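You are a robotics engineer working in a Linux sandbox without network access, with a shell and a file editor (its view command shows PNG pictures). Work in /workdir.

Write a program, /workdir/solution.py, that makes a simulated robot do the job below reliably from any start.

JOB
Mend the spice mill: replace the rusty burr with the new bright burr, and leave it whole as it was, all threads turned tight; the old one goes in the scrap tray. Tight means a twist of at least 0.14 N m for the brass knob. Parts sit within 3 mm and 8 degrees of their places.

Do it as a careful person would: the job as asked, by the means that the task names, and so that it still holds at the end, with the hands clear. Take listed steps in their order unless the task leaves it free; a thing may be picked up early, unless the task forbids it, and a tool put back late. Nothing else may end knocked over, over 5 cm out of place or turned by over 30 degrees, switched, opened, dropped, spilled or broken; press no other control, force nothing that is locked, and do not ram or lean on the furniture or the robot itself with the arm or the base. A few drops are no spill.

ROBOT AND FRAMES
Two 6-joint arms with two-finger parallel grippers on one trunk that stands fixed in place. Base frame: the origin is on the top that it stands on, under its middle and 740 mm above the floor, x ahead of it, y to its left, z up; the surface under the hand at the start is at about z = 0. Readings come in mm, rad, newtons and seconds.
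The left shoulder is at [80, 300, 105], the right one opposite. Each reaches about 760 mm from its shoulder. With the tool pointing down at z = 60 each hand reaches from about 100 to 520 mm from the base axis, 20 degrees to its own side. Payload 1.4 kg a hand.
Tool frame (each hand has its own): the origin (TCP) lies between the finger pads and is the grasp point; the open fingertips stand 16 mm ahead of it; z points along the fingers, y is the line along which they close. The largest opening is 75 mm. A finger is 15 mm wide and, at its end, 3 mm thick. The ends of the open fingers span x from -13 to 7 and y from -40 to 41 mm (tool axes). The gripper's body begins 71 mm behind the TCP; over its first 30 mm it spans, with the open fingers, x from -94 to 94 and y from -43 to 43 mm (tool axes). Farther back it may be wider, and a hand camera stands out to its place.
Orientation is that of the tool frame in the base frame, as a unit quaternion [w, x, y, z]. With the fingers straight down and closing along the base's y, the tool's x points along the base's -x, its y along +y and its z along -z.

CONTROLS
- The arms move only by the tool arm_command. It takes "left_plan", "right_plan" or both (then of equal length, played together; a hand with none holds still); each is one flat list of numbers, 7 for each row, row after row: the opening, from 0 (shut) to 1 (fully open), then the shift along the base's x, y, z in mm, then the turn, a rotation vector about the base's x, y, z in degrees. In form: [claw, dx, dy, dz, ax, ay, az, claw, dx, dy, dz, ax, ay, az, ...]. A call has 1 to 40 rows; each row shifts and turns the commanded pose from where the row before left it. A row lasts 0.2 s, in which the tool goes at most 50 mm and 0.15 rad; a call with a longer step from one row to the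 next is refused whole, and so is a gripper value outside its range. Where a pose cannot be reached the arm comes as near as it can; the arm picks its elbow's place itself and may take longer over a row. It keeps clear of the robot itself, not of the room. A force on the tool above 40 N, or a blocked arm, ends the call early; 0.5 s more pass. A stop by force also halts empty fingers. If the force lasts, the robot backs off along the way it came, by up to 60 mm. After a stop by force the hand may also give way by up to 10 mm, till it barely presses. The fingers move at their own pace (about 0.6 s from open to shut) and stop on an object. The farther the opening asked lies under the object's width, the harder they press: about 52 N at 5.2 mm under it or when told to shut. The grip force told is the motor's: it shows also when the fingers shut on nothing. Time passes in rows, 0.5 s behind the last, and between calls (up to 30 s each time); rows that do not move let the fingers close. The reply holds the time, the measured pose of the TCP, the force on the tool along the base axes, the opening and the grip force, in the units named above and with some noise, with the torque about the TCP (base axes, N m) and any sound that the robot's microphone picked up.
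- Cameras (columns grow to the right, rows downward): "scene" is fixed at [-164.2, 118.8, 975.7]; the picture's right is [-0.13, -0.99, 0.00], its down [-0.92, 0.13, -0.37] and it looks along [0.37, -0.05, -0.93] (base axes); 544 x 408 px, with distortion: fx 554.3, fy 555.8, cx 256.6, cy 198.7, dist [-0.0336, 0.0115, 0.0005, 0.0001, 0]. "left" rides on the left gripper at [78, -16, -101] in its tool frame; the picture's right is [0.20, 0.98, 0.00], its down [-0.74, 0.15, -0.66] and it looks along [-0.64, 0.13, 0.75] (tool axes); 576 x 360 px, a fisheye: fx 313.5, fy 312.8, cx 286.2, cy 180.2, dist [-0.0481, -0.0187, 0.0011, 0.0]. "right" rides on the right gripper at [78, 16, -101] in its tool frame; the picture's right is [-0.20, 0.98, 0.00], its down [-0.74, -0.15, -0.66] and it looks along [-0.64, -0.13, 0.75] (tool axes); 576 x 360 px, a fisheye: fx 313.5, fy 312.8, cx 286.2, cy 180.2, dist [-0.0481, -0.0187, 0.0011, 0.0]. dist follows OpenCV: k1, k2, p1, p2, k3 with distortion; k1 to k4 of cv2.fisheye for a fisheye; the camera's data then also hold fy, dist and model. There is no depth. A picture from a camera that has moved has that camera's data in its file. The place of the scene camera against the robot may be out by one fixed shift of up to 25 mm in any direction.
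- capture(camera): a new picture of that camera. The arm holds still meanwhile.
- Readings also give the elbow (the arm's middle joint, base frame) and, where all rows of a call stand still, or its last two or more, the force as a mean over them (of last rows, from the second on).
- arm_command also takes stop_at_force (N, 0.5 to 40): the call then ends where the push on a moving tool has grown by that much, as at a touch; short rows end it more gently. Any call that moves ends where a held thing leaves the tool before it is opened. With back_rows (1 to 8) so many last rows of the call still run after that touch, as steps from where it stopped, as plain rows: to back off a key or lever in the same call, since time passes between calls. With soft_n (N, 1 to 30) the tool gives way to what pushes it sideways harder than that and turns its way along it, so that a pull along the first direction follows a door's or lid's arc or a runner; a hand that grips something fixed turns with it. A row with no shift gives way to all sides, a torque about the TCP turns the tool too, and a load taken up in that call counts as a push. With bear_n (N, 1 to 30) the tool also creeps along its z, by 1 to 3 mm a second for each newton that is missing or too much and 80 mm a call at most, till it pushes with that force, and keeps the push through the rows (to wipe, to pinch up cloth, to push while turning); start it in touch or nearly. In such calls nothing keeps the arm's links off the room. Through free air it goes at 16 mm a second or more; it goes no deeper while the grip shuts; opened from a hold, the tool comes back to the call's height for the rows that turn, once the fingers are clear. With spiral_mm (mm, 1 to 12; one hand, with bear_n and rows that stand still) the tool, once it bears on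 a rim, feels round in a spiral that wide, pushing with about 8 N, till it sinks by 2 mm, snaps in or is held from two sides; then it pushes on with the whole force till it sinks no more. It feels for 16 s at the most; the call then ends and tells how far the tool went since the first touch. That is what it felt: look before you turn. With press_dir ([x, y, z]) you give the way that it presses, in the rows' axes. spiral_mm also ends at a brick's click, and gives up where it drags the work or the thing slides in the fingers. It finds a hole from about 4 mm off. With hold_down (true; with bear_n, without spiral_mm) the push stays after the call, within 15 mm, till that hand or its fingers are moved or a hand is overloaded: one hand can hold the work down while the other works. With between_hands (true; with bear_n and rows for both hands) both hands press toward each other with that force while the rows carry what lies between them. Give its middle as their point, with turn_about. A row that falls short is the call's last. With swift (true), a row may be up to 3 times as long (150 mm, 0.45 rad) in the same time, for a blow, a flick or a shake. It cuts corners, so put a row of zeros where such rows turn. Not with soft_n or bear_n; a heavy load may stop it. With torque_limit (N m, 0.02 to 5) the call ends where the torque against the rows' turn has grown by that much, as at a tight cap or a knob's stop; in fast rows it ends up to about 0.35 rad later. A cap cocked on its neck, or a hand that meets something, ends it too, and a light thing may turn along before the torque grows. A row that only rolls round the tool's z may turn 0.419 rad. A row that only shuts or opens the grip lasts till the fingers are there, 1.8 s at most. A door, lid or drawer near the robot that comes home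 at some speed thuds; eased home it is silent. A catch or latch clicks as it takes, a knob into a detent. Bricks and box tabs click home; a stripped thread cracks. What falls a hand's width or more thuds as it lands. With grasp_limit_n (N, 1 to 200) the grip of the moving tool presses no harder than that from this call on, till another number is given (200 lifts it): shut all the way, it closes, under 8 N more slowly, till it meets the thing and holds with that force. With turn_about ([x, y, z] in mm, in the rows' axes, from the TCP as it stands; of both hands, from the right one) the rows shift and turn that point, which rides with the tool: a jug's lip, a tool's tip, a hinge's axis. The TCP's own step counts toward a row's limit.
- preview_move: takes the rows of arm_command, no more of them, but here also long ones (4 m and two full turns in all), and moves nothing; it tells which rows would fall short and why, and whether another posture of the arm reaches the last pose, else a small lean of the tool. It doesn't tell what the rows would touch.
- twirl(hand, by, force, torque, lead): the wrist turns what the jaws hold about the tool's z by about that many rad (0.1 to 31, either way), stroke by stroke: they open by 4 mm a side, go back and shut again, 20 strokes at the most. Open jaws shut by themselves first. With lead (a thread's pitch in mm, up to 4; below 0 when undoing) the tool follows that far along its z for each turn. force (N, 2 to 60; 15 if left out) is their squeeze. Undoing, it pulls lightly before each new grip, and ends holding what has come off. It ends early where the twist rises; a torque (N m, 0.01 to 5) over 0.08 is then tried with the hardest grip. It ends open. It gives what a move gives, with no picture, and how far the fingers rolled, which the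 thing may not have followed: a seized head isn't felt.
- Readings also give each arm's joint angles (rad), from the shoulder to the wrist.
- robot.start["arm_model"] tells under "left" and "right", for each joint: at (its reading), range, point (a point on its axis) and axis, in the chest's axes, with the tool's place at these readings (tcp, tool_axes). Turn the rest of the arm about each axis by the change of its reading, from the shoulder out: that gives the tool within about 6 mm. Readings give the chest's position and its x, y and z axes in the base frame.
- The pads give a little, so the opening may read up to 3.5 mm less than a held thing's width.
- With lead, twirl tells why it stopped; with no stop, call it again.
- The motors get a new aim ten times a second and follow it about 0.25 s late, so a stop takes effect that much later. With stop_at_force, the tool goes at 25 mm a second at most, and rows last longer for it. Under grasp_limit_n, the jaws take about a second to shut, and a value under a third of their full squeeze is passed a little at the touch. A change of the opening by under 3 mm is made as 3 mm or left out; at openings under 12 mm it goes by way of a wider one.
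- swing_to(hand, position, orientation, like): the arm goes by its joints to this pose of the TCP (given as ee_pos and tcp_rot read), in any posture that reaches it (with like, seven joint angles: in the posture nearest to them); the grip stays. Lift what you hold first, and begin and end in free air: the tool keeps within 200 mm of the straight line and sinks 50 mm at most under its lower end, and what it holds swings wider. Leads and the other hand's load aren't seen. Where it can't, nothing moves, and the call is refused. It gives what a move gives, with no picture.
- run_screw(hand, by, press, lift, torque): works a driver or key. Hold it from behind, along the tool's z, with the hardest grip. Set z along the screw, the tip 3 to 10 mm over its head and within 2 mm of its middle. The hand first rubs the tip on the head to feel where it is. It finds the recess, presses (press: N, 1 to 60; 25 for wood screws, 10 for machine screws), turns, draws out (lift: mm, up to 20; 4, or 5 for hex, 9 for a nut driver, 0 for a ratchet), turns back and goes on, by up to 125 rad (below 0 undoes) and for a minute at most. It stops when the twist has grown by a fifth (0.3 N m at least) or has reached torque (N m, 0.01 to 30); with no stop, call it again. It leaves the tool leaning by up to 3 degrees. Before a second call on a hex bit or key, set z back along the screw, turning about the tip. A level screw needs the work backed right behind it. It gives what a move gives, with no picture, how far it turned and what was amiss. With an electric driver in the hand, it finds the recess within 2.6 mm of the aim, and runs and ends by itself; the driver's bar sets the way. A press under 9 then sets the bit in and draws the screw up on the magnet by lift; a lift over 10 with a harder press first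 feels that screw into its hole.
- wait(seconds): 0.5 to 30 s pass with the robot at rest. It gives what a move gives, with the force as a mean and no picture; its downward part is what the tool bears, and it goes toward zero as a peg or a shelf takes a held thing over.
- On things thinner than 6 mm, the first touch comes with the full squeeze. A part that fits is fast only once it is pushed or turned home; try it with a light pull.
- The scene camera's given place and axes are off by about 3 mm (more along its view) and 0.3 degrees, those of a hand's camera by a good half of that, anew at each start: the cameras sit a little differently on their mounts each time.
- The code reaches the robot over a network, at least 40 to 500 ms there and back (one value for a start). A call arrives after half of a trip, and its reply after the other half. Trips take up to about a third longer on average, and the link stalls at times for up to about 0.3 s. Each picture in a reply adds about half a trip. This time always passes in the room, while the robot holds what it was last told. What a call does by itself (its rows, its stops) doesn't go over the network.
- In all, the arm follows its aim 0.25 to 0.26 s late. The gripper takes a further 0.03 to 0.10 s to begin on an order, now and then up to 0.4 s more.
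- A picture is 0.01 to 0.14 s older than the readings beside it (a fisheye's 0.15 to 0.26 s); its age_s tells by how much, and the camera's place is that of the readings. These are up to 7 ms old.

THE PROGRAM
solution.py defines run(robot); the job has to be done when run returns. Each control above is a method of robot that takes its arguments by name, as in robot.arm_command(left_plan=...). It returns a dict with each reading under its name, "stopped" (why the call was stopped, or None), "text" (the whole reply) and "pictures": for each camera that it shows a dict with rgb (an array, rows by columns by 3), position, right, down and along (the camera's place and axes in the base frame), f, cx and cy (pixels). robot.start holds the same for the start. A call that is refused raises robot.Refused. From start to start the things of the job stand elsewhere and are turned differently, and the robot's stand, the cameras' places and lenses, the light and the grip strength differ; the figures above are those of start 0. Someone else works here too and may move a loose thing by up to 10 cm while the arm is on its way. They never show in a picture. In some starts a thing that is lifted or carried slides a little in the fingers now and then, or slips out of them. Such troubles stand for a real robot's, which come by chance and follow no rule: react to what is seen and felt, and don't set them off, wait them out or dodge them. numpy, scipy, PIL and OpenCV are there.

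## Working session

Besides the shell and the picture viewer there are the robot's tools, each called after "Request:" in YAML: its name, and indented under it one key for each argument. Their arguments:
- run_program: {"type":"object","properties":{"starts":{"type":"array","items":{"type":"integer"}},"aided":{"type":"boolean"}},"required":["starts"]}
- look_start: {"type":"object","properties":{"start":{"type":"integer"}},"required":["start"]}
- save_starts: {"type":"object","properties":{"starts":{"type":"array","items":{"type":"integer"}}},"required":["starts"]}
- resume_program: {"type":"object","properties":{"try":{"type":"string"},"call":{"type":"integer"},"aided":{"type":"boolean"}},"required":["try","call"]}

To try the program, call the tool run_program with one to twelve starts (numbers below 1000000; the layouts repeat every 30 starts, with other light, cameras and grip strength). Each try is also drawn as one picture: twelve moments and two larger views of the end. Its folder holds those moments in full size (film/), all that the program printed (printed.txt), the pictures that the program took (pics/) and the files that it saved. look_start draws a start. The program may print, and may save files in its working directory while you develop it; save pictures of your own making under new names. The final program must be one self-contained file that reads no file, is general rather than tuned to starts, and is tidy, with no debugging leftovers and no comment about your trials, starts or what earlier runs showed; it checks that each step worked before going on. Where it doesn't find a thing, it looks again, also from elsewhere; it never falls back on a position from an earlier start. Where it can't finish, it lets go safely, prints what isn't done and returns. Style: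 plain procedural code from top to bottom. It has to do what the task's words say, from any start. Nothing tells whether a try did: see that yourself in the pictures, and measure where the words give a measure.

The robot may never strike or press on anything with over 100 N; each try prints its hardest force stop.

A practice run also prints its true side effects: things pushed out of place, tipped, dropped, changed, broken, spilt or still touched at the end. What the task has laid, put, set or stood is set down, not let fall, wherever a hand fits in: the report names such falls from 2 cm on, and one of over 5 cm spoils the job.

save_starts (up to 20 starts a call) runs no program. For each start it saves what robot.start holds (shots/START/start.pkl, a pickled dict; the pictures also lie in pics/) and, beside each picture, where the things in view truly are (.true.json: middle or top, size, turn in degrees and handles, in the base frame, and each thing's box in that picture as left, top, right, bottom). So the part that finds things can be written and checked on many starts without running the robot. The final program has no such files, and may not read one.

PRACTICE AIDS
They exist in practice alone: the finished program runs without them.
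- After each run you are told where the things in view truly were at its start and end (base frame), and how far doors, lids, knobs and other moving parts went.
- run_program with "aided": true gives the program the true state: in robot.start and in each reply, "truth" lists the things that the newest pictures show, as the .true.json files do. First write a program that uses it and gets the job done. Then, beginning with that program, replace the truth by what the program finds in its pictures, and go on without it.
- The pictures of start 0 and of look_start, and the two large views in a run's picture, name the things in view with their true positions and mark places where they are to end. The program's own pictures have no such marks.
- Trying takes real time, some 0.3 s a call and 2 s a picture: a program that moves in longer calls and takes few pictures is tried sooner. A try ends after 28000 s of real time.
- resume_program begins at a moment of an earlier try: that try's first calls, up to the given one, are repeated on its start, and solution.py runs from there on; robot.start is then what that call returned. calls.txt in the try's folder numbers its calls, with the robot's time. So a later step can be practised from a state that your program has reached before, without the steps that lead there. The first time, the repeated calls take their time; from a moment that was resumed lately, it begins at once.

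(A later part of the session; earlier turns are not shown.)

```bash
cd /workdir && cat dev/e_plan.py dev/f_find.py
```

```text
# ---------------------------------------------------------------- keeping clear

REST = np.radians([-25.0, -36.0, 112.0, 80.0, 90.0, 0.0])
TRAVEL_MARGIN = 16.0


def on_mill(job, z, yaw=0.0):
    """A frame on the mill's axis at height z."""
    return shift(*job.mill[:2, 3], z) @ spin(yaw)


def nearest_arm(job):
    return min(job.arms, key=lambda arm: distance(arm, job.mill[:3, 3]))


def standing_about(job, but=()):
    """The pieces of all known things that are not in a hand."""
    held = [arm.load for arm in job.arms]
    pieces = [] if job.tray is None else placed(TRAY, job.tray)
    for thing in vars(job.things).values():
        if thing.T is not None and not any(thing is other for other in [*but, *held]):
            pieces += placed(thing.shape, thing.T)
    return pieces


def obstacles(job, but=(), mill=True):
    """What the hand must not touch. It also keeps to the near side of the work, where the leaflet does not stand."""
    pieces = standing_about(job, but) + TRUNK + SHOULDERS + job.unknown
    if mill and job.mill is not None:
        pieces += placed(MILL + SHAFT, job.mill)
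    frames = [job.mill, job.tray] + [thing.T for thing in vars(job.things).values()]
    far = max([250] + [T[0, 3] for T in frames if T is not None]) + 80
    pieces.append(solid([(x, y, z) for x, z in ((far, 0), (far + 180, 500), (1000, 0), (1000, 500)) for y in (-900, 900)]))
    return bundle(pieces)


def bundle(pieces):
    planes = [piece.planes for piece in pieces if not piece.mark]
    return np.vstack(planes).astype(np.float32), np.cumsum([0] + [len(p) for p in planes[:-1]])


def clearance(scene, points):
    planes, firsts = scene
    return np.maximum.reduceat(planes[:, :3] @ points.T.astype(np.float32) + planes[:, 3:], firsts).min()


def moving_points(arm):
    points = hand_points(arm.opening if arm.load is None else arm.gap)
    return points if arm.load is None else np.vstack([points, apply(arm.load.in_hand, arm.load.points)])


def route(job, arm, goal):
    """A joint path to the angles goal: up as far as needed, across and down; None if there is no free one."""
    scene, points = obstacles(job), moving_points(arm)

    def column(q, height):
        T = pose(arm, q)
        rise = height - T[2, 3]
        return [q] + ((trace(arm, between(T, shift(z=rise) @ T), q, give=60) or []) if rise > 5 else [])

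    def free(q, margin):
        moved = apply(pose(arm, q), points)
        return min(clearance(scene, moved), moved[:, 2].min()) > margin

    for height in (0, 80, 120, 160, 195, 230, 270):
        up, down = column(arm.q, height), column(goal, height)[::-1]
        count = int(np.abs(down[0] - up[-1]).max() / 0.09) + 1
        across = [up[-1] + (down[0] - up[-1]) * k / count for k in range(count + 1)]
        if all(free(q, TRAVEL_MARGIN) for q in across[::2] + across[1::2]):
            return up[1:] + across + down
    return None


def travel(job, arm, goal):
    """Takes the arm to the joint angles goal, once the other arm has made room."""
    for other in job.arms:
        if other is not arm and not other.resting:
            rest(job, other)
    lead_to(job, arm, goal)


def lead_to(job, arm, goal):
    arm.resting = False
    follow(arm, route(job, arm, goal))


def rest(job, arm):
    lead_to(job, arm, REST)
    arm.resting = True


def go(job, arm, T, within=None, give=8.0):
    travel(job, arm, within_reach(arm, joints_for(arm, T, give=give)))
    if within:
        move(arm, T, within, give=give)


# ---------------------------------------------------------------- choosing grasps and places

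def grasps(thing, leans):
    """Tool frames that take the thing with level jaws, each with its lean and the thing's width there."""
    T, floor = thing.T, apply(thing.T, thing.points)[:, 2].min()
    tips = np.array([[x, 0, 16] for x in (-5, 7)])
    for point, width, is_round in thing.grips:
        if is_round:
            yaws = np.arange(0, 360, 15) if abs(T[2, 2]) > 0.95 else heading(T[:3, 2]) + np.array([0, 180])
        else:
            yaws = heading(T[:3, 1]) + np.array([90, -90]) if abs(T[2, 1]) < 0.25 else []
        for yaw in yaws:
            for lean in leans:
                G = tool_pose(apply(T, point), yaw, lean)
                yield G @ shift(z=min(0, (floor + 0.5 - apply(G, tips)[:, 2].min()) / G[2, 2])), lean, width


def backed(G):
    """Where the hand waits before it takes a thing at G, and after it has let go of it."""
    return G @ shift(z=-55)


def awkwardness(arm, G):
    """How far a tool frame is from the arm's easiest ones."""
    turn = wrap(heading(np.cross(G[:3, 1], UP)) - facing(arm, G[:3, 3]))
    return (turn / 70) ** 2 + ((distance(arm, G[:3, 3]) - 240) / 150) ** 2


def hand_room(arm, scene, G, opening):
    """How far the open hand stays from everything at G and behind it; negative if it cannot get there."""
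    if joints_for(arm, G) is None or joints_for(arm, backed(G), give=12) is None:
        return -1.0
    points = hand_points(opening)
    if apply(G, points[points[:, 2] < -20])[:, 2].min() < 6:
        return -1.0
    return min(clearance(scene, apply(T, points)) for T in (G, G @ shift(z=-28), backed(G)))


def choose_grasp(job, thing, leans, serves, arms=None):
    """The best arm and tool frame for taking the thing, such that serves(arm, in_hand) holds."""
    scene = obstacles(job, but=[thing] + mounted(job) * thing.mounted, mill=not thing.mounted)
    itself = bundle(placed(thing.shape, thing.T))
    options = [(awkwardness(arm, G) + abs(lean - leans[0]) / 25 + 0.02 * G[2, 3], arm, G, width)
               for arm in arms or job.arms for G, lean, width in grasps(thing, leans)]
    best = None
    for cost, arm, G, width in sorted(options, key=lambda option: option[0]):
        if best and cost > best.cost:
            break
        room = hand_room(arm, scene, G, width + 20)
        cost += max(0, 22 - room) / 4
        if room > 2 and (best is None or cost < best.cost) and \
                clearance(itself, apply(G, hand_points(width + 20))) > 1 and serves(arm, inv(G) @ thing.T):
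            best = SimpleNamespace(cost=cost, arm=arm, in_hand=inv(G) @ thing.T, width=width)
    return best


def mounted(job):
    return [thing for thing in vars(job.things).values() if thing.mounted]


def can_lift(job, arm, in_hand, yaw, low, high):
    """Whether the arm can move a thing, held like this, along the mill's axis."""
    return all(joints_for(arm, on_mill(job, z, yaw) @ inv(in_hand)) is not None for z in (high, low))


def choose_place(job, arm, thing, in_hand, spots, attitude=np.eye(4)):
    """The best frame for setting a held thing down on one of spots, (cost, point) pairs, or None."""
    scene, options = obstacles(job, but=[thing]), []
    lowest = apply(attitude, thing.points)[:, 2].min()
    yaw = heading(np.cross((attitude @ inv(in_hand))[:3, 1], UP))
    for cost, spot in spots:
        for turn in range(-90, 91, 30):
            T = shift(*spot - lowest * UP) @ spin(facing(arm, spot) + turn - yaw) @ attitude
            options.append((cost + awkwardness(arm, T @ inv(in_hand)), T))
    best = (np.inf, None)
    for cost, T in sorted(options, key=lambda option: option[0])[:250]:
        if cost > best[0]:
            break
        room = hand_room(arm, scene, T @ inv(in_hand), 50)
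        if T[2, 3] + lowest < 1:
            room = min(room, clearance(scene, apply(T, thing.points)) - 20)
        cost += max(0, 25 - room) / 4
        if room > 4 and cost < best[0]:
            best = (cost, T)
    return best[1]


def free_spots(job, arm, thing, near):
    """Places on the table where a thing is out of the way, cheapest where they are close to near."""
    scene = obstacles(job, but=[thing])
    loose = [other.T[:2, 3] for other in vars(job.things).values()
             if other is not thing and other.T is not None and not other.mounted]
    spots = []
    for x in range(100, 340, 20):
        for y in range(-400, 401, 20):
            spot = np.array([x, y, 0.0])
            if 150 < distance(arm, spot) < 360 and clearance(scene, spot + [[0, 0, 10], [0, 0, 70]]) > 60:
                crowding = sum(max(0, 150 - np.linalg.norm(spot[:2] - other)) for other in loose)
                spots.append((np.linalg.norm(spot[:2] - near[:2]) / 100 + crowding / 30, spot))
    return spots


# ---------------------------------------------------------------- looking, and learning where the hands truly are

AREA = ((-20, 440), (-380, 440))
UNSEEN = block(*AREA, (0, 72))


def look(arm):
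    picture = arm.robot.capture(camera=arm.side)["pictures"][arm.side]
    axes = Rotation.from_matrix(np.array([picture["right"], picture["down"], picture["along"]]).T).as_matrix()
    arm.q = inverse(arm, frame(axes, picture["position"]) @ inv(CAMERA_MOUNT[arm.side]), arm.q)[0]
    view = new_view(picture, pose(arm) @ arm.mount, placed(gripper(arm.gap), pose(arm)))
    view.arm, view.q, view.tool = arm, arm.q, pose(arm)
    return view


def renew(view):
    """Brings a picture's place up to date with the calibration."""
    tool = pose(view.arm, view.q)
    view.hidden = placed(view.hidden, tool @ inv(view.tool))
    view.tool, view.camera = tool, tool @ view.arm.mount


def wake(arm):
    """Draws the hand back from where it starts and finds, from the outline of its fingers, how its camera sits."""
    base = arm.points[0]
    move(arm, tool_pose((base[0] + 190, base[1], 160), 0, 5), give=20)
    for turn in (-40, -10, -70):
        move(arm, tool_pose((base[0] + 170, base[1], 175), turn * np.sign(base[1]), 8), give=20)
        view = look(arm)
        bare = SimpleNamespace(**{**vars(view), "hidden": view.hidden[4:]})
        found = fit(bare, [(gripper(arm.gap)[:4], "black")], view.tool, (2.5, 2.5, 2.5, 0.1, 0.1, 0.1), (14, 10, 7, 4, 2, 2))
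        if found.support > 0.5:
            arm.mount = inv(found.T) @ view.camera
            break
    arm.open_view = view
    plan_lookouts(arm)


def plan_lookouts(arm):
    """Lists postures to look from, with their cameras' frames."""
    base, arm.lookouts = arm.points[0], []
    for radius in range(140, 400, 50):
        for height, lean in ((105, 0), (150, 0), (200, 15), (250, 30), (315, 45)):
            q = joints_for(arm, tool_pose((base[0] + radius, base[1], height), 0, lean))
            if q is not None:
                arm.lookouts += [np.r_[swing, q[1:5], roll] for swing in np.radians(range(-30, 121, 10))
                                 for roll in np.radians(range(-110, 111, 22))]
    arm.cameras = np.array([pose(arm, q) @ arm.mount for q in arm.lookouts])


def prospects(arm, cameras, points, near, far):
    """How well each camera frame would show each point: clear of the fingers, steeply and from close by."""
    offsets = points - cameras[:, None, :3, 3]
    seen, length = offsets @ cameras[:, :3, :3], np.linalg.norm(offsets, axis=2)
    clear = cv2.erode(arm.open_view.free.astype(np.uint8), np.ones((25, 25)), borderValue=0)
    uv = project(arm.open_view, seen)
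    shown = lookup(clear, uv) * in_picture(arm.open_view, uv) * (seen[..., 2] > 0.5 * length)
    return shown * ramp(length, far, near) * ramp(-offsets[..., 2] / length, 0.3, 1.0)


def look_at(job, points, near, far, arms=None, weights=1.0, unlike=()):
    """Takes the picture that shows most of points, from another side than the views unlike.

    Gives it together with how well it shows each point.
    """
    points, options = np.reshape(points, (-1, 3)), []
    blocking = [] if job.mill is None else [turned((45, 0), (52, RIM), at=job.mill[:2, 3])]
    for arm in arms or [arm for arm in job.arms if arm.load is None]:
        quality = prospects(arm, arm.cameras, points, near, far)
        effort = np.abs(np.array(arm.lookouts) - arm.q).max(1) + 2 * arm.resting
        liking = 1 - 0.04 * effort
        for view in unlike:
            liking *= 0.3 + 0.7 * ramp(np.linalg.norm(arm.cameras[:, :3, 3] - view.camera[:3, 3], axis=1), 0, 120)
        for k in np.argsort(-(quality * weights).sum(1) * liking)[:200]:
            for piece in blocking:
                quality[k] *= entry(piece, arm.cameras[k, :3, 3], points, 3.0) > 0.97
            options.append(((quality[k] * weights).sum() * liking[k], arm, arm.lookouts[k], quality[k]))
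    scene, hand = obstacles(job), hand_points(FULL_GAP)
    for score, arm, q, quality in sorted(options, key=lambda option: -option[0]):
        if score > 0 and clearance(scene, apply(pose(arm, q), hand)) > TRAVEL_MARGIN + 6 and route(job, arm, q):
            travel(job, arm, q)
            if arm.opening < FULL_GAP:
                set_opening(arm, FULL_GAP)
            return look(arm), quality
    raise Trouble("there is no place to look from")


def table_grid(z, step):
    x, y = np.meshgrid(np.arange(*AREA[0], step), np.arange(*AREA[1], step))
    return np.dstack([x, y, np.full(x.shape, z)])


def level_map(view, z, step, known=(), reach=480):
    """The level z over the table as a grid: its points, their pixels, and which of them the picture shows."""
    points = table_grid(z, step)
    seen = apply(inv(view.camera), points)
    uv, length = project(view, seen), np.linalg.norm(seen, axis=2)
    free = lookup((view.free & ~cover(view, known)).astype(np.float32), uv) > 0.99
    return points, uv, free & in_picture(view, uv) & (seen[..., 2] > 0.4 * length) & (length < reach)


def moved(image, dx, dy):
    return np.roll(image, (-round(dy), -round(dx)), (0, 1))


def peak(score):
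    return np.unravel_index(np.argmax(score), score.shape)


def calibrate(job):
    """Fits the joints' offsets and the mill's place to all sightings of the mill."""
    def misfit(x):
        mill = shift(x[0], x[1], RIM) @ spin(x[2])
        offsets = {arm.side: np.radians(x[3 + 6 * k:9 + 6 * k]) for k, arm in enumerate(job.arms)}
        return np.concatenate([x[3:] / 1.5] + [weight @ difference(mill, forward(arm, q + offsets[arm.side])[0] @ seen)
                                               for arm, q, seen, weight in job.sightings])

    first = np.r_[job.mill[:2, 3], heading(job.mill[:3, 0]), np.degrees(np.concatenate([arm.offsets for arm in job.arms]))]
    x = least_squares(misfit, first, method="lm").x
    mill = shift(x[0], x[1], RIM) @ spin(x[2])
    for thing in mounted(job):
        thing.T = mill @ inv(job.mill) @ thing.T
    job.mill = mill
    for k, arm in enumerate(job.arms):
        arm.offsets = np.radians(x[3 + 6 * k:9 + 6 * k])


def sight_mill(job, view, span=16):
    """Fits the mill into a picture and improves the calibration by it; tells whether it was seen well."""
    arm, knob = view.arm, job.things.knob
    marks = [knob] if knob.mounted and knob.T[2, 3] == KNOB_SEAT else []
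    parts = [(MILL, "red")] + [(placed(KNOB[:1], shift(z=KNOB_SEAT - RIM)), "brass") for _ in marks]
    T = slide(view, parts, job.mill, span)[0]
    others = placed(standing_about(job, marks), T @ inv(job.mill))
    if arm.load:
        others += placed(arm.load.shape, view.tool @ arm.load.in_hand)
    found = fit(view, parts, T, (15, 15, 15, 3, 3, 5), (min(span * 0.6, 16), 8, 6, 4, 2, 2), others)
    if found.support < 0.85:
        sight = view.camera[:3, 3] - found.T[:3, 3]
        starts = [displaced(found.T, np.r_[part * sight, 0, 0, 0]) for part in (-0.04, 0.04)]
        found = max([found] + [fit(view, parts, T, (15, 15, 15, 3, 3, 5), (4, 2, 2, 2), others) for T in starts],
                    key=lambda one: one.support)
    if found.support < 0.6 or found.count < 120:
        return False
    noise = 4 * np.linalg.inv(found.information) + np.diag(np.r_[[0.8] * 3, np.radians([0.3, 0.3, 0.6])] ** 2)
    seen = inv(view.tool) @ found.T
    job.sightings.append((arm, view.q, seen, np.linalg.inv(np.linalg.cholesky(noise))))
    calibrate(job)
    top, arm.trim = (0, 0, KNOB_SEAT - RIM), np.zeros(3)
    arm.trim = apply(job.mill, top) - apply(pose(arm, view.q) @ seen, top)
    renew(view)
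    return True


# ---------------------------------------------------------------- finding things

def crank_turn(job, views):
    """The way that the crank points on the mill, if at least two pictures show it there."""
    parts, others = job.things.crank.parts, standing_about(job, [job.things.crank])
    T = max((on_mill(job, CRANK_SEAT, yaw) for yaw in range(0, 360, 6)),
            key=lambda T: sum(slide(view, parts, T, 6, view.hidden)[1] for view in views))
    fits = [fit(view, parts, T, (4, 4, 3, 3, 3, 6), (8, 4, 2, 2), others) for view in views]
    turns = [wrap(heading(found.T[:3, 0]) - heading(T[:3, 0])) for found in fits if found.support > 0.55]
    return heading(T[:3, 0]) + np.median(turns) if len(turns) > 1 else None


def look_over_mill(job, views, radius):
    """Adds a picture of the top of the mill, from a new side, to views."""
    top = [apply(on_mill(job, z, yaw), (r, 0, 0)) for z, r in ((RIM, 40), (130, radius)) for yaw in range(0, 360, 45)]
    views.append(look_at(job, top, 110 + radius, 310 + radius, [nearest_arm(job)], unlike=views)[0])
    sight_mill(job, views[-1])


def find_crank_on_mill(job):
    """Notes which way the crank points, for it turns at a touch; tells whether it is on the mill."""
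    views, crank = [], job.things.crank
    job.unknown = [turned((85, 100), (85, 146), at=job.mill[:2, 3])]
    for _ in range(4):
        look_over_mill(job, views, 80)
        yaw = crank_turn(job, views) if len(views) > 1 else None
        if yaw is not None:
            crank.T, crank.mounted = on_mill(job, CRANK_SEAT, yaw), True
            break
    job.unknown = []
    return yaw is not None


def find_mill(job):
    """The mill is where all pictures agree that something red stands; the leaflet's drawings do not agree."""
    cells = table_grid(50, 40).reshape(-1, 3)
    weights, views, votes = np.exp(-((cells[:, 0] - 200) / 150) ** 2 - (cells[:, 1] / 200) ** 2), [], 0
    job.unknown = [block(*AREA, (0, 140))]
    for count in range(8):
        job.mill = None
        view = look_at(job, cells, 500, 800, [job.arms[count // 2 % 2]], weights, views)[0]
        points, uv, shown = level_map(view, 50, 4, reach=700)
        votes += cv2.blur(shown * (lookup(view.cues["red"], uv) - 0.3), (17, 17))
        views.append(view)
        if count >= 3 and votes.max() > 0.8:
            job.mill = shift(*points[peak(votes)][:2], RIM)
            turns = [job.mill @ spin(yaw) for yaw in range(0, 360, 15)]
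            job.mill = max(turns, key=lambda T: sum(slide(view, [(MILL, "red")], T, 30, view.hidden)[1] for view in views))
            if sum(sight_mill(job, view, 36) for view in views) >= 2:
                return views
            job.sightings = []
    raise Trouble("the mill cannot be found")


def study_mill(job):
    """Looks at the mill from close by with both hands, and notes how its parts sit."""
    things, views = job.things, []
    things.knob.T, things.rusty.T = on_mill(job, KNOB_SEAT), on_mill(job, BURR_SEAT)
    things.knob.mounted = things.rusty.mounted = True
    around = [apply(on_mill(job, z, yaw), (r, 0, 0)) for z, r in ((0, 50), (RIM, 52), (140, 75)) for yaw in range(0, 360, 45)]
    job.unknown = [turned((85, 100), (85, 146), at=job.mill[:2, 3]), UNSEEN]
    for arm in sorted(job.arms, key=lambda arm: arm.resting):
        for _ in range(3):
            views.append(look_at(job, around, 260, 520, [arm], unlike=views)[0])
            sight_mill(job, views[-1], 30)
    for view in views:
        view.arm.trim = np.zeros(3)
        renew(view)
    job.crank_yaw = crank_turn(job, views)
    if job.crank_yaw is None:
        raise Trouble("the crank cannot be seen on the mill")
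    things.crank.T, things.crank.mounted, job.unknown = on_mill(job, CRANK_SEAT, job.crank_yaw), True, [UNSEEN]
    things.rusty.T = on_mill(job, BURR_SEAT, job.crank_yaw)
    return views


def spot_tray(job, view):
    """The tray's frame, from its bright rim, or None."""
    known = placed(MILL, job.mill) + TRUNK + [piece for thing in mounted(job) for piece in placed(thing.shape, thing.T)]
    points, uv, shown = level_map(view, 24, 2, known)
    light = lookup(view.light, uv)
    gx, gy = (cv2.Sobel(light, cv2.CV_32F, *order, scale=1 / 8) for order in ((1, 0), (0, 1)))
    grey = ramp(lookup(view.yellow, uv), 0.0, -0.05) * ramp(light, 0.35, 0.2) * ramp(light, -1.0, -0.8)
    grey = 0.6 + 0.4 * ramp(cv2.blur(grey * ramp(lookup(view.red, uv), 0.1, 0.05) * shown, (41, 41)), 0.1, 0.5)
    best, tray = 0.55, None
    for yaw in range(0, 180, 4):
        score = grey
        for quarter in range(4):
            out, half = ((30.5, 20), (23, 28))[quarter % 2]
            ax, ay = spin(yaw + 90 * quarter)[:2, 0]
            across, along = gx * ax + gy * ay, np.abs(gy * ax - gx * ay)
            edge = cv2.dilate(ramp(across - along, 0.01, 0.07) * shown, np.ones((3, 3)))
            line = np.mean([moved(edge, ax * out - ay * t, ay * out + ax * t) for t in np.linspace(-half, half, 13)], axis=0)
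            score = score * (line + 0.1) ** 0.25
        if score.max() > best:
            best, tray = score.max(), shift(*points[peak(score)][:2]) @ spin(yaw)
    return tray


def spot_bore(job, view):
    """The frame of an upright bright burr, from the dark bore in its light top, or None."""
    points, uv, shown = level_map(view, 72, 1, TRUNK, 420)
    light = lookup(view.light, uv)
    rim = np.min([moved(light, 6.2 * np.cos(a), 6.2 * np.sin(a)) for a in np.arange(12) * np.pi / 6], axis=0)
    tint = cv2.blur(lookup(np.maximum(view.red, np.abs(view.yellow)), uv), (13, 13))
    score = (np.minimum(rim, 0.3) - cv2.blur(light, (5, 5))) * (tint < 0.2) * (rim > -0.45) * shown
    return shift(*points[peak(score)][:2]) if score.max() > 0.5 else None


def search(job, name, spot, z, size, around=None, views=()):
    """Looks over the table, from around on, till spot finds something that a second, closer look bears out."""
    cells = table_grid(z, 30).reshape(-1, 3)
    around = job.mill[:3, 3] if around is None else around
    weights = 1 / (1 + (np.linalg.norm(cells[:, :2] - around[:2], axis=1) / 110) ** 4)
    views, tried = list(views), []
    for _ in range(14 + len(views)):
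        if views:
            view = views.pop()
            renew(view)
        else:
            view, quality = look_at(job, cells, 330, 470, weights=weights, unlike=tried[-2:])
            weights = weights * (1 - 0.9 * np.minimum(1.5 * quality, 1))
            tried.append(view)
        first = spot(job, view)
        if first is not None:
            patch = first[:3, 3] * (1, 1, 0) + [(x, y, z) for x in (-size, 0, size) for y in (-size, 0, size)]
            closer = look_at(job, patch, 200 + size, 500, unlike=[view])[0]
            second = spot(job, closer)
            if second is not None and np.linalg.norm(second[:2, 3] - first[:2, 3]) < 35:
                return second, closer
    raise Trouble(f"the {name} cannot be found")


def find_tray(job, views=()):
    around = None if job.tray is None else job.tray[:3, 3]
    job.tray = search(job, "scrap tray", spot_tray, 24, 65, around, views)[0]


def square_yaw(view, T, others=()):
    """Fits a burr's top into a picture, however its square is turned."""
    tries = [fit(view, [(BURR, None)], T @ spin(yaw), (3, 3, 2, 0.5, 0.5, 12), (4, 2, 2), others) for yaw in range(0, 90, 15)]
    return max(tries, key=lambda found: found.support)


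def find(job, thing, views=()):
    """Looks for a loose thing and notes where it is."""
    thing.T = None
    T, view = search(job, thing.name, spot_bore, 72, 25, thing.last_seen, views)
    found = square_yaw(view, T, placed(MILL, job.mill))
    thing.T = shift(*found.T[:2, 3]) @ spin(heading(found.T[:3, 0]))
```

```bash
cd /workdir && cat dev/g_hand.py dev/h_job.py
```

```text
# ---------------------------------------------------------------- taking things and setting them down

def relocate(job, thing, view):
    """Corrects a loose thing's frame by a close picture; tells whether the thing is about where it was noted."""
    others = placed(MILL, job.mill) + standing_about(job, [thing])
    if thing is job.things.bright:
        T = spot_bore(job, view)
        if T is None:
            return False
        found = square_yaw(view, T, others)
        found.T = found.T @ spin(90 * round(wrap(heading(thing.T[:3, 0]) - heading(found.T[:3, 0])) / 90))
    else:
        T = slide(view, thing.parts, thing.T, 24, others + view.hidden)[0]
        T[:3, 3] = at_height(view, pixels(view, T[:3, 3]), thing.T[2, 3])[0]
        found = fit(view, thing.parts, T, (6, 6, 3, 0.5, 0.5, 8), (8, 6, 4, 2, 2), others)
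    if found.support < 0.45 or found.count < 25:
        return False
    thing.T = found.T
    return True


def jaw_frame(in_hand):
    """A frame at the held thing's foot, in the tool's axes: z is the thing's axis, y the jaws' line, and it lies midway between the jaws."""
    z = unit(in_hand[:3, 2] * (1, 0, 1))
    return frame(np.c_[np.cross((0, 1, 0), z), (0, 1, 0), z], in_hand[:3, 3] * (1, 0, 1))


def in_hand_look(job, arm, view=None):
    """Measures how the load sits in the fingers, where it may have slid or swung; tells whether it was seen well."""
    thing, jaws = arm.load, jaw_frame(arm.load.in_hand)
    view = SimpleNamespace(**{**vars(view or look(arm)), "camera": inv(jaws) @ arm.mount,
                              "hidden": placed(gripper(arm.gap), inv(jaws))})
    first, pads = spin(heading((inv(jaws) @ thing.in_hand)[:3, 0])), apply(inv(jaws), (0, 0, 8))
    slides = np.array([shift(x, 0, z) for x in np.arange(-7, 7.1, 1) for z in np.arange(-14, 7.1, 1)])
    strength, starts = edge_strength(view), []
    for swing in range(-30, 31, 3):
        T = shift(*pads) @ frame(rot([0, np.radians(swing), 0])) @ shift(*-pads) @ first
        scores = edge_score(view, strength, outline(view, thing.shape, T, view.hidden, 3.0), slides @ T)
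        scores -= 0.002 * (np.linalg.norm(slides[:, :3, 3], axis=1) + abs(swing) / 2)
        starts.append((scores.max(), slides[np.argmax(scores)] @ T))
    starts = [first] + [T for _, T in sorted(starts, key=lambda start: -start[0])[:3]]
    found = max((fit(view, thing.parts, T, (3, 0.4, 3, 0.5, 4, 8), (2, 2, 2, 2)) for T in starts), key=lambda one: one.support)
    if found.support > 0.5:
        thing.in_hand = jaws @ found.T
    return found


def foot(arm):
    """The frame of the thing in the hand."""
    return pose(arm) @ arm.load.in_hand


def holder(job, thing):
    return next((arm for arm in job.arms if arm.load is thing), None)


def close_on(arm, thing, width, force=200):
    set_opening(arm, 0, grasp_limit_n=force)
    if abs(arm.gap - width) > 6:
        set_opening(arm, width + 20)
        raise Trouble(f"the fingers did not close on the {thing.name}")


def take_hold(arm, thing):
    """Notes that the fingers hold the thing, which they have drawn to their middle."""
    in_hand = inv(pose(arm)) @ thing.T
    jaws = jaw_frame(in_hand)
    thing.in_hand, thing.width, arm.load = jaws @ spin(heading((inv(jaws) @ in_hand)[:3, 0])), arm.gap, thing


def pick(job, thing, leans, serves, arms=None):
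    """Takes a thing in such a way that serves(arm, in_hand) holds; gives the arm."""
    for _ in range(5):
        if thing.T is None:
            find(job, thing)
        grasp, noted = choose_grasp(job, thing, leans, serves, arms), thing.T
        if grasp is None:
            raise Trouble(f"no hand can take the {thing.name} as it stands")
        arm = grasp.arm
        set_opening(arm, grasp.width + 20)
        go(job, arm, backed(noted @ inv(grasp.in_hand)), give=13)
        view = look(arm)
        if thing.mounted:
            sight_mill(job, view)
        elif not relocate(job, thing, view):
            thing.T, thing.last_seen = None, noted[:3, 3]
            continue
        change = difference(noted, thing.T)
        if thing.mounted or np.linalg.norm(change[:3]) < 12 and np.linalg.norm(change[3:]) < 0.25:
            G = thing.T @ inv(grasp.in_hand)
            move(arm, G @ shift(z=-24), within=1.2)
            push(arm, [(G, 0 * UP, 6)])
            relax(arm)
            close_on(arm, thing, grasp.width)
            take_hold(arm, thing)
            return arm
    raise Trouble(f"the {thing.name} is not where it was seen")


def lift(arm, rise):
    """Draws the load straight up."""
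    start = pose(arm)
    for pull in (0.5, 4, 8):
        push(arm, [(shift(z=rise) @ start, pull * UP, int(rise / 7) + 2)])
        if pose(arm)[2, 3] > start[2, 3] + rise - 7:
            arm.load.mounted = False
            return
    raise Trouble(f"the {arm.load.name} does not come up")


def lower(arm, T):
    """Lowers the load to T, or a little farther, till it rests; gives its height above T."""
    for depth in (1, 6, 11):
        goal = shift(z=-depth) @ T @ inv(arm.load.in_hand)
        push(arm, [(goal, 0 * UP, int((pose(arm)[2, 3] - goal[2, 3]) / 6) + 3), (goal, -3 * UP, 2)])
        if bearing(arm) > 2.5:
            break
    relax(arm)
    return foot(arm)[2, 3] - T[2, 3]


def let_go(arm):
    thing = arm.load
    thing.T, arm.load = foot(arm), None
    set_opening(arm, thing.width + 20)
    move(arm, backed(pose(arm)), stride=12, give=30)


def set_down(job, arm, T):
    """Stands the load at T and checks that it has stayed there."""
    thing = arm.load
    go(job, arm, shift(z=28) @ T @ inv(thing.in_hand), give=12)
    in_hand_look(job, arm)
    move(arm, shift(z=14) @ T @ inv(thing.in_hand), within=2, give=15)
    if lower(arm, T) > 10:
        lift(arm, 30)
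        raise Trouble(f"something is in the way of the {thing.name}")
    let_go(arm)
    if not relocate(job, thing, look(arm)):
        thing.T, thing.last_seen = None, T[:3, 3]


def place_for(job, arm, thing, in_hand):
    near = thing.T[:3, 3]
    return choose_place(job, arm, thing, in_hand, free_spots(job, arm, thing, near))


def park(job, arm):
    T = place_for(job, arm, arm.load, arm.load.in_hand)
    if T is None:
        raise Trouble(f"there is no free place for the {arm.load.name}")
    set_down(job, arm, T)


# ---------------------------------------------------------------- the knob and its thread

PITCH, STROKE, THREAD_START = 1.25, 100.0, 122.0
KNOB_GRIP = 21.5
KNOB_IN_HAND = inv(tool_pose((0, 0, KNOB_GRIP), 0))
OFFSETS = [(0, 0), (0, 0), (2.5, 0), (-1.3, 2.2), (-1.3, -2.2), (-2.5, 0), (1.3, 2.2), (1.3, -2.2)]


def turning(job, in_hand, z, first, last, pitch=0.0):
    """Tool frames that turn a thing about the mill's axis from yaw first to yaw last."""
    yaws = np.linspace(first, last, int(abs(last - first) / 7.5) + 2)[1:]
    return [on_mill(job, z + pitch * (yaw - first) / 360, yaw) @ inv(in_hand) for yaw in yaws]


def regrip(job, arm, yaw, force):
    """Turns the open fingers round the knob to yaw and shuts them on it."""
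    knob, ahead = job.things.knob, facing(arm, job.mill[:3, 3])
    now = ahead + wrap(heading(-pose(arm)[:3, 0]) - ahead)
    if abs(now - yaw) > 20:
        follow(arm, trace(arm, turning(job, KNOB_IN_HAND, knob.T[2, 3], now, yaw)))
    move(arm, on_mill(job, knob.T[2, 3], yaw) @ inv(KNOB_IN_HAND), within=1.5, stride=10)
    close_on(arm, knob, 30, force)


def reach_knob(job, arm, yaw):
    set_opening(arm, 44)
    go(job, arm, on_mill(job, job.things.knob.T[2, 3] + 32, yaw) @ inv(KNOB_IN_HAND), give=20)
    sight_mill(job, look(arm))
    move(arm, on_mill(job, job.things.knob.T[2, 3] + 6, yaw) @ inv(KNOB_IN_HAND), stride=10, give=12)
    if not sight_knob(job, arm):
        raise Trouble("the knob is not seen on the shaft")


def sight_knob(job, arm):
    """Corrects the hand's place by a close picture of the knob on the shaft; tells whether it is there."""
    knob, view = job.things.knob, look(arm)
    found = fit(view, knob.parts, slide(view, knob.parts, knob.T, 16, view.hidden)[0], (3, 3, 3, 1, 1, 1), (8, 6, 4, 2, 2))
    if found.support > 0.55:
        arm.trim = arm.trim + apply(knob.T, (0, 0, 14)) - apply(found.T, (0, 0, 14))
    return found.support > 0.55


def comes_up(arm):
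    """Pulls lightly; tells whether what the fingers hold has come along."""
    start = pose(arm)
    push(arm, [(shift(z=3) @ start, 2.5 * UP, 4)])
    return pose(arm)[2, 3] - start[2, 3] > 3.5


def unscrew_knob(job):
    knob = job.things.knob
    if knob.T is None:
        find(job, knob)
    if knob.mounted:
        arm = nearest_arm(job)
        ahead = facing(arm, job.mill[:3, 3])
        reach_knob(job, arm, ahead - STROKE)
        for _ in range(20):
            regrip(job, arm, ahead - STROKE, 200)
            z = knob.T[2, 3]
            push(arm, [(T, 1.0 * UP, 1) for T in turning(job, KNOB_IN_HAND, z, ahead - STROKE, ahead + STROKE, PITCH)])
            knob.T = on_mill(job, min(z + PITCH * STROKE / 180, THREAD_START))
            if pose(arm)[2, 3] > z + KNOB_GRIP + 5 or comes_up(arm):
                knob.T, knob.mounted = pose(arm) @ KNOB_IN_HAND, False
                take_hold(arm, knob)
                move(arm, shift(z=12) @ pose(arm), stride=5, give=20)
                break
            relax(arm)
            set_opening(arm, 44)
        else:
            raise Trouble("the knob does not come off")
    if holder(job, knob):
        park(job, holder(job, knob))


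def start_thread(job, arm):
    """Sets the held knob on the shaft and turns it till the thread holds it."""
    knob, ahead = arm.load, facing(arm, job.mill[:3, 3])
    first, last = ahead + STROKE, ahead - STROKE
    go(job, arm, on_mill(job, 145, first) @ inv(KNOB_IN_HAND), give=20)
    sight_mill(job, look(arm))
    for offset in OFFSETS:
        in_hand_look(job, arm)
        upright = frame(KNOB_IN_HAND[:3, :3], knob.in_hand[:3, 3])
        aside = shift(*offset)
        move(arm, aside @ on_mill(job, SHAFT_TIP + 5, first) @ inv(upright), within=0.8)
        touch = aside @ on_mill(job, SHAFT_TIP - 0.5, first) @ inv(upright)
        push(arm, [(touch, -3 * UP, 5), (touch, -3 * UP, 2)])
        z = foot(arm)[2, 3]
        push(arm, [(aside @ T, -3 * UP, 1) for T in turning(job, upright, z, first, last, PITCH)])
        relax(arm)
        if not comes_up(arm):
            relax(arm)
            knob.T, knob.mounted, arm.load = on_mill(job, THREAD_START - 0.7), True, None
            set_opening(arm, 44)
            return
        move(arm, on_mill(job, SHAFT_TIP + 10, last) @ inv(upright), stride=6, give=20)
        follow(arm, trace(arm, turning(job, upright, SHAFT_TIP + 10, last, first), give=20))
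    park(job, arm)
    raise Trouble("the knob does not catch its thread")


def tighten(job, arm):
    """Turns the knob on in small steps; tells whether the twist has grown to well above what is asked."""
    regrip(job, arm, facing(arm, job.mill[:3, 3]) + 60, 200)
    twists = []
    while len(twists) < 24 and not (len(twists) > 2 and min(twists[-2:]) > 0.42):
        send(arm, [[0, 0, 0, 0, 0, 0, -1.25]] * 2 + still(arm, 2))
        twists.append(arm.twist)
    set_opening(arm, 44)
    return len(twists) < 24 or max(twists) > 0.5


def fit_knob(job):
    knob, arm = job.things.knob, nearest_arm(job)
    ahead = facing(arm, job.mill[:3, 3])
    if not knob.mounted:
        if arm.load is None:
            pick(job, knob, (0,), lambda *_: True, [arm])
            lift(arm, 25)
        start_thread(job, arm)
        sight_knob(job, arm)
    else:
        reach_knob(job, arm, ahead + STROKE)
    for _ in range(24):
        regrip(job, arm, ahead + STROKE, 10)
        z = knob.T[2, 3]
        frames = turning(job, KNOB_IN_HAND, z, ahead + STROKE, ahead - STROKE, PITCH)
        stopped = push(arm, [(T, 0 * UP, 1) for T in frames], torque_limit=0.15)
        relax(arm)
        set_opening(arm, 44)
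        knob.T = on_mill(job, max(z - PITCH * STROKE / 180, KNOB_SEAT))
        if (stopped and z < KNOB_SEAT + 2.5 or z <= KNOB_SEAT) and tighten(job, arm):
            knob.T = on_mill(job, KNOB_SEAT)
            move(arm, backed(pose(arm)), stride=12, give=40)
            return
    raise Trouble("the knob does not get tight")


# ---------------------------------------------------------------- crank and burrs

def take_off_crank(job):
    crank = job.things.crank
    if crank.T is None:
        find(job, crank)
    if crank.mounted and not holder(job, crank):
        if not find_crank_on_mill(job):
            raise Trouble("the crank cannot be seen on the mill")
        job.things.rusty.T = on_mill(job, BURR_SEAT, heading(crank.T[:3, 0]))
        pick(job, crank, (0, 10, 20, 30),
             lambda arm, in_hand: can_lift(job, arm, in_hand, heading(crank.T[:3, 0]), CRANK_SEAT, SHAFT_TIP + 16))
    arm = holder(job, crank)
    if arm:
        lift(arm, max(SHAFT_TIP + 14 - foot(arm)[2, 3], 0))
        park(job, arm)


def scrap_rusty_burr(job):
    rusty = job.things.rusty
    find_tray(job)

    def place(arm, in_hand):
        return choose_place(job, arm, rusty, in_hand, [(0, job.tray[:3, 3] + TRAY_FLOOR * UP)])

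    def serves(arm, in_hand):
        return can_lift(job, arm, in_hand, heading(rusty.T[:3, 0]), BURR_SEAT, SHAFT_TIP + 18) and place(arm, in_hand) is not None

    arm = holder(job, rusty) or pick(job, rusty, (20, 15, 25, 30, 35), serves)
    if rusty.mounted:
        lift(arm, SHAFT_TIP + 16 - foot(arm)[2, 3])
    T = place(arm, rusty.in_hand)
    if T is None:
        raise Trouble("the hand cannot get to the tray")
    set_down(job, arm, T)


def seen_on_mill(job, thing):
    """Looks at a burr on the shaft from two sides; gives its height and yaw, or None if it is not there."""
    views, found = [], []
    for _ in range(4):
        look_over_mill(job, views, 20)
        one = square_yaw(views[-1], on_mill(job, BURR_SEAT), placed(MILL[:1] + SHAFT, job.mill))
        found += [one.T] * (one.support > 0.5)
        if len(found) == 2:
            yaws = [wrap(heading(T[:3, 0]) - job.crank_yaw, 90) for T in found]
            if abs(yaws[0] - yaws[1]) < 5:
                return on_mill(job, np.mean([T[2, 3] for T in found]), job.crank_yaw + np.mean(yaws))
            found.pop(0)
    return None


def fit_burr(job):
    burr = job.things.bright

    def yaws(arm, in_hand):
        return [yaw for yaw in job.crank_yaw + np.arange(0, 360, 90) if can_lift(job, arm, in_hand, yaw, BURR_SEAT, SHAFT_TIP + 20)]

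    if not burr.mounted:
        arm = holder(job, burr)
        if arm is None:
            arm = pick(job, burr, (18, 12, 24, 30, 36), yaws)
            lift(arm, 25)
        yaw = min(yaws(arm, burr.in_hand) or [job.crank_yaw],
                  key=lambda yaw: awkwardness(arm, on_mill(job, 0, yaw) @ inv(burr.in_hand)))

        def at(z, offset=(0, 0)):
            return shift(*offset) @ on_mill(job, z, yaw) @ inv(burr.in_hand)

        go(job, arm, at(SHAFT_TIP + 22) @ shift(30, 0, -15), give=15)
        sight_mill(job, look(arm))
        for offset in OFFSETS:
            move(arm, at(SHAFT_TIP + 14), within=3)
            in_hand_look(job, arm)
            move(arm, at(SHAFT_TIP + 6, offset), within=0.7)
            push(arm, [(at(SHAFT_TIP - 4, offset), -1 * UP, 5), (at(SHAFT_TIP - 7, offset), -2 * UP, 3)])
            if foot(arm)[2, 3] < SHAFT_TIP - 6:
                break
        else:
            move(arm, at(SHAFT_TIP + 14))
            park(job, arm)
            raise Trouble("the bright burr does not go onto the shaft")
        if not -7 < lower(arm, on_mill(job, BURR_SEAT, yaw)) < 10:
            lift(arm, SHAFT_TIP + 16 - foot(arm)[2, 3])
            raise Trouble("the bright burr does not reach its seat")
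        let_go(arm)
        burr.T, burr.mounted = on_mill(job, BURR_SEAT, yaw), True
    T = seen_on_mill(job, burr)
    if T is None or abs(T[2, 3] - BURR_SEAT) > 3:
        raise Trouble("the bright burr is not seen in its seat")
    burr.T = on_mill(job, BURR_SEAT, heading(T[:3, 0]))


def fit_crank(job):
    """Dips one corner of the crank's eye beside the burr's square, draws it against the square and levels it."""
    crank, square_at = job.things.crank, heading(job.things.bright.T[:3, 0])
    arm = holder(job, crank)
    if arm is None:
        arm = pick(job, crank, (0, 10, 20, 30),
                   lambda arm, in_hand: can_lift(job, arm, in_hand, square_at, CRANK_SEAT, SHAFT_TIP + 16))
        lift(arm, 25)
    sx, sy = np.where(apply(inv(on_mill(job, 0, square_at)), arm.points[0])[:2] > 0, 1, -1)

    def at(z, yaw, out=0.0, dip=0.0):
        return on_mill(job, z, yaw) @ frame(rot(np.radians([-sy * dip, sx * dip, 0])), (sx * out, sy * out, 0)) @ inv(crank.in_hand)

    go(job, arm, at(SHAFT_TIP + 22, square_at), give=15)
    sight_mill(job, look(arm))
    for yaw in square_at + np.array([0, 0, 3, -3, 6, -6]):
        move(arm, at(SHAFT_TIP + 10, yaw), within=3)
        in_hand_look(job, arm)
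        move(arm, at(SHAFT_TIP + 6, yaw, 1, 8), within=1.5)
        move(arm, at(SHAFT_TIP - 2, yaw, 2.3, 8), within=1)
        inward = spin(yaw)[:3, :3] @ unit(np.array([-sx, -sy, 0]))
        push(arm, [(at(113.5, yaw, 2.3, 8), -3 * UP, 4), (at(113.5, yaw, 2.3, 8), -4 * UP, 2),
                   (at(112, yaw, -1.2, 8), 5 * inward - 4 * UP, 8), (at(107, yaw, -1, 4), 3 * inward - 5 * UP, 6),
                   (at(CRANK_SEAT, yaw), -6 * UP, 6)])
        if foot(arm)[2, 3] < CRANK_SEAT + 4:
            break
        push(arm, [(shift(z=12) @ pose(arm), 0 * UP, 4)])
    else:
        move(arm, at(SHAFT_TIP + 14, square_at))
        park(job, arm)
        raise Trouble("the crank does not go onto the burr's square")
    z = foot(arm)[2, 3]
    push(arm, [(T, -3 * UP, 2) for T in turning(job, crank.in_hand, z, heading(foot(arm)[:3, 0]), job.crank_yaw)])
    relax(arm)
    let_go(arm)
    crank.T, crank.mounted = on_mill(job, CRANK_SEAT, job.crank_yaw), True


def turn_crank_back(job):
    """Takes the handle between the open fingers and leads the crank to where it pointed at first."""
    crank, arm = job.things.crank, nearest_arm(job)
    for _ in range(6):
        if not find_crank_on_mill(job):
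            raise Trouble("the crank cannot be seen on the mill")
        first = heading(crank.T[:3, 0])
        turn = np.clip(wrap(job.crank_yaw - first), -60, 60)
        if abs(turn) < 5:
            return
        forks = [inv(tool_pose((70, 0, 36), yaw)) for yaw in (0, 180)]
        fork = min(forks, key=lambda in_hand: awkwardness(arm, on_mill(job, 0, first + turn / 2) @ inv(in_hand)))
        set_opening(arm, 45)
        go(job, arm, backed(crank.T @ inv(fork)), give=25)
        move(arm, crank.T @ inv(fork), within=2.5, stride=10, give=15)
        set_opening(arm, 25)
        push(arm, [(T, 0 * UP, 2) for T in turning(job, fork, CRANK_SEAT, first, first + turn)])
        set_opening(arm, 45)
        move(arm, backed(pose(arm)), stride=12, give=30)
    raise Trouble("the crank does not point as it did")


# ---------------------------------------------------------------- the job

def new_job(robot):
    return SimpleNamespace(robot=robot, arms=[new_arm(robot, side) for side in ("left", "right")], things=new_things(),
                           mill=None, tray=None, crank_yaw=None, sightings=[], unknown=[])


def survey(job):
    views = find_mill(job) + study_mill(job)
    find_tray(job, views)
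    find(job, job.things.bright, views)
    job.unknown = []


def make_safe(job):
    for arm in job.arms:
        if not arm.resting:
            relax(arm)
            if arm.load is None:
                set_opening(arm, max(arm.gap, 50))


def attempt(job, step):
    for _ in range(5):
        try:
            return step(job)
        except Trouble as trouble:
            print(f"{trouble}; trying again")
            make_safe(job)
    raise Trouble(step.__name__)


def run(robot):
    job = new_job(robot)
    for arm in job.arms:
        wake(arm)
    for step in (survey, unscrew_knob, take_off_crank, scrap_rusty_burr, fit_burr, fit_crank, fit_knob, turn_crank_back):
        attempt(job, step)
    for arm in job.arms:
        rest(job, arm)
```

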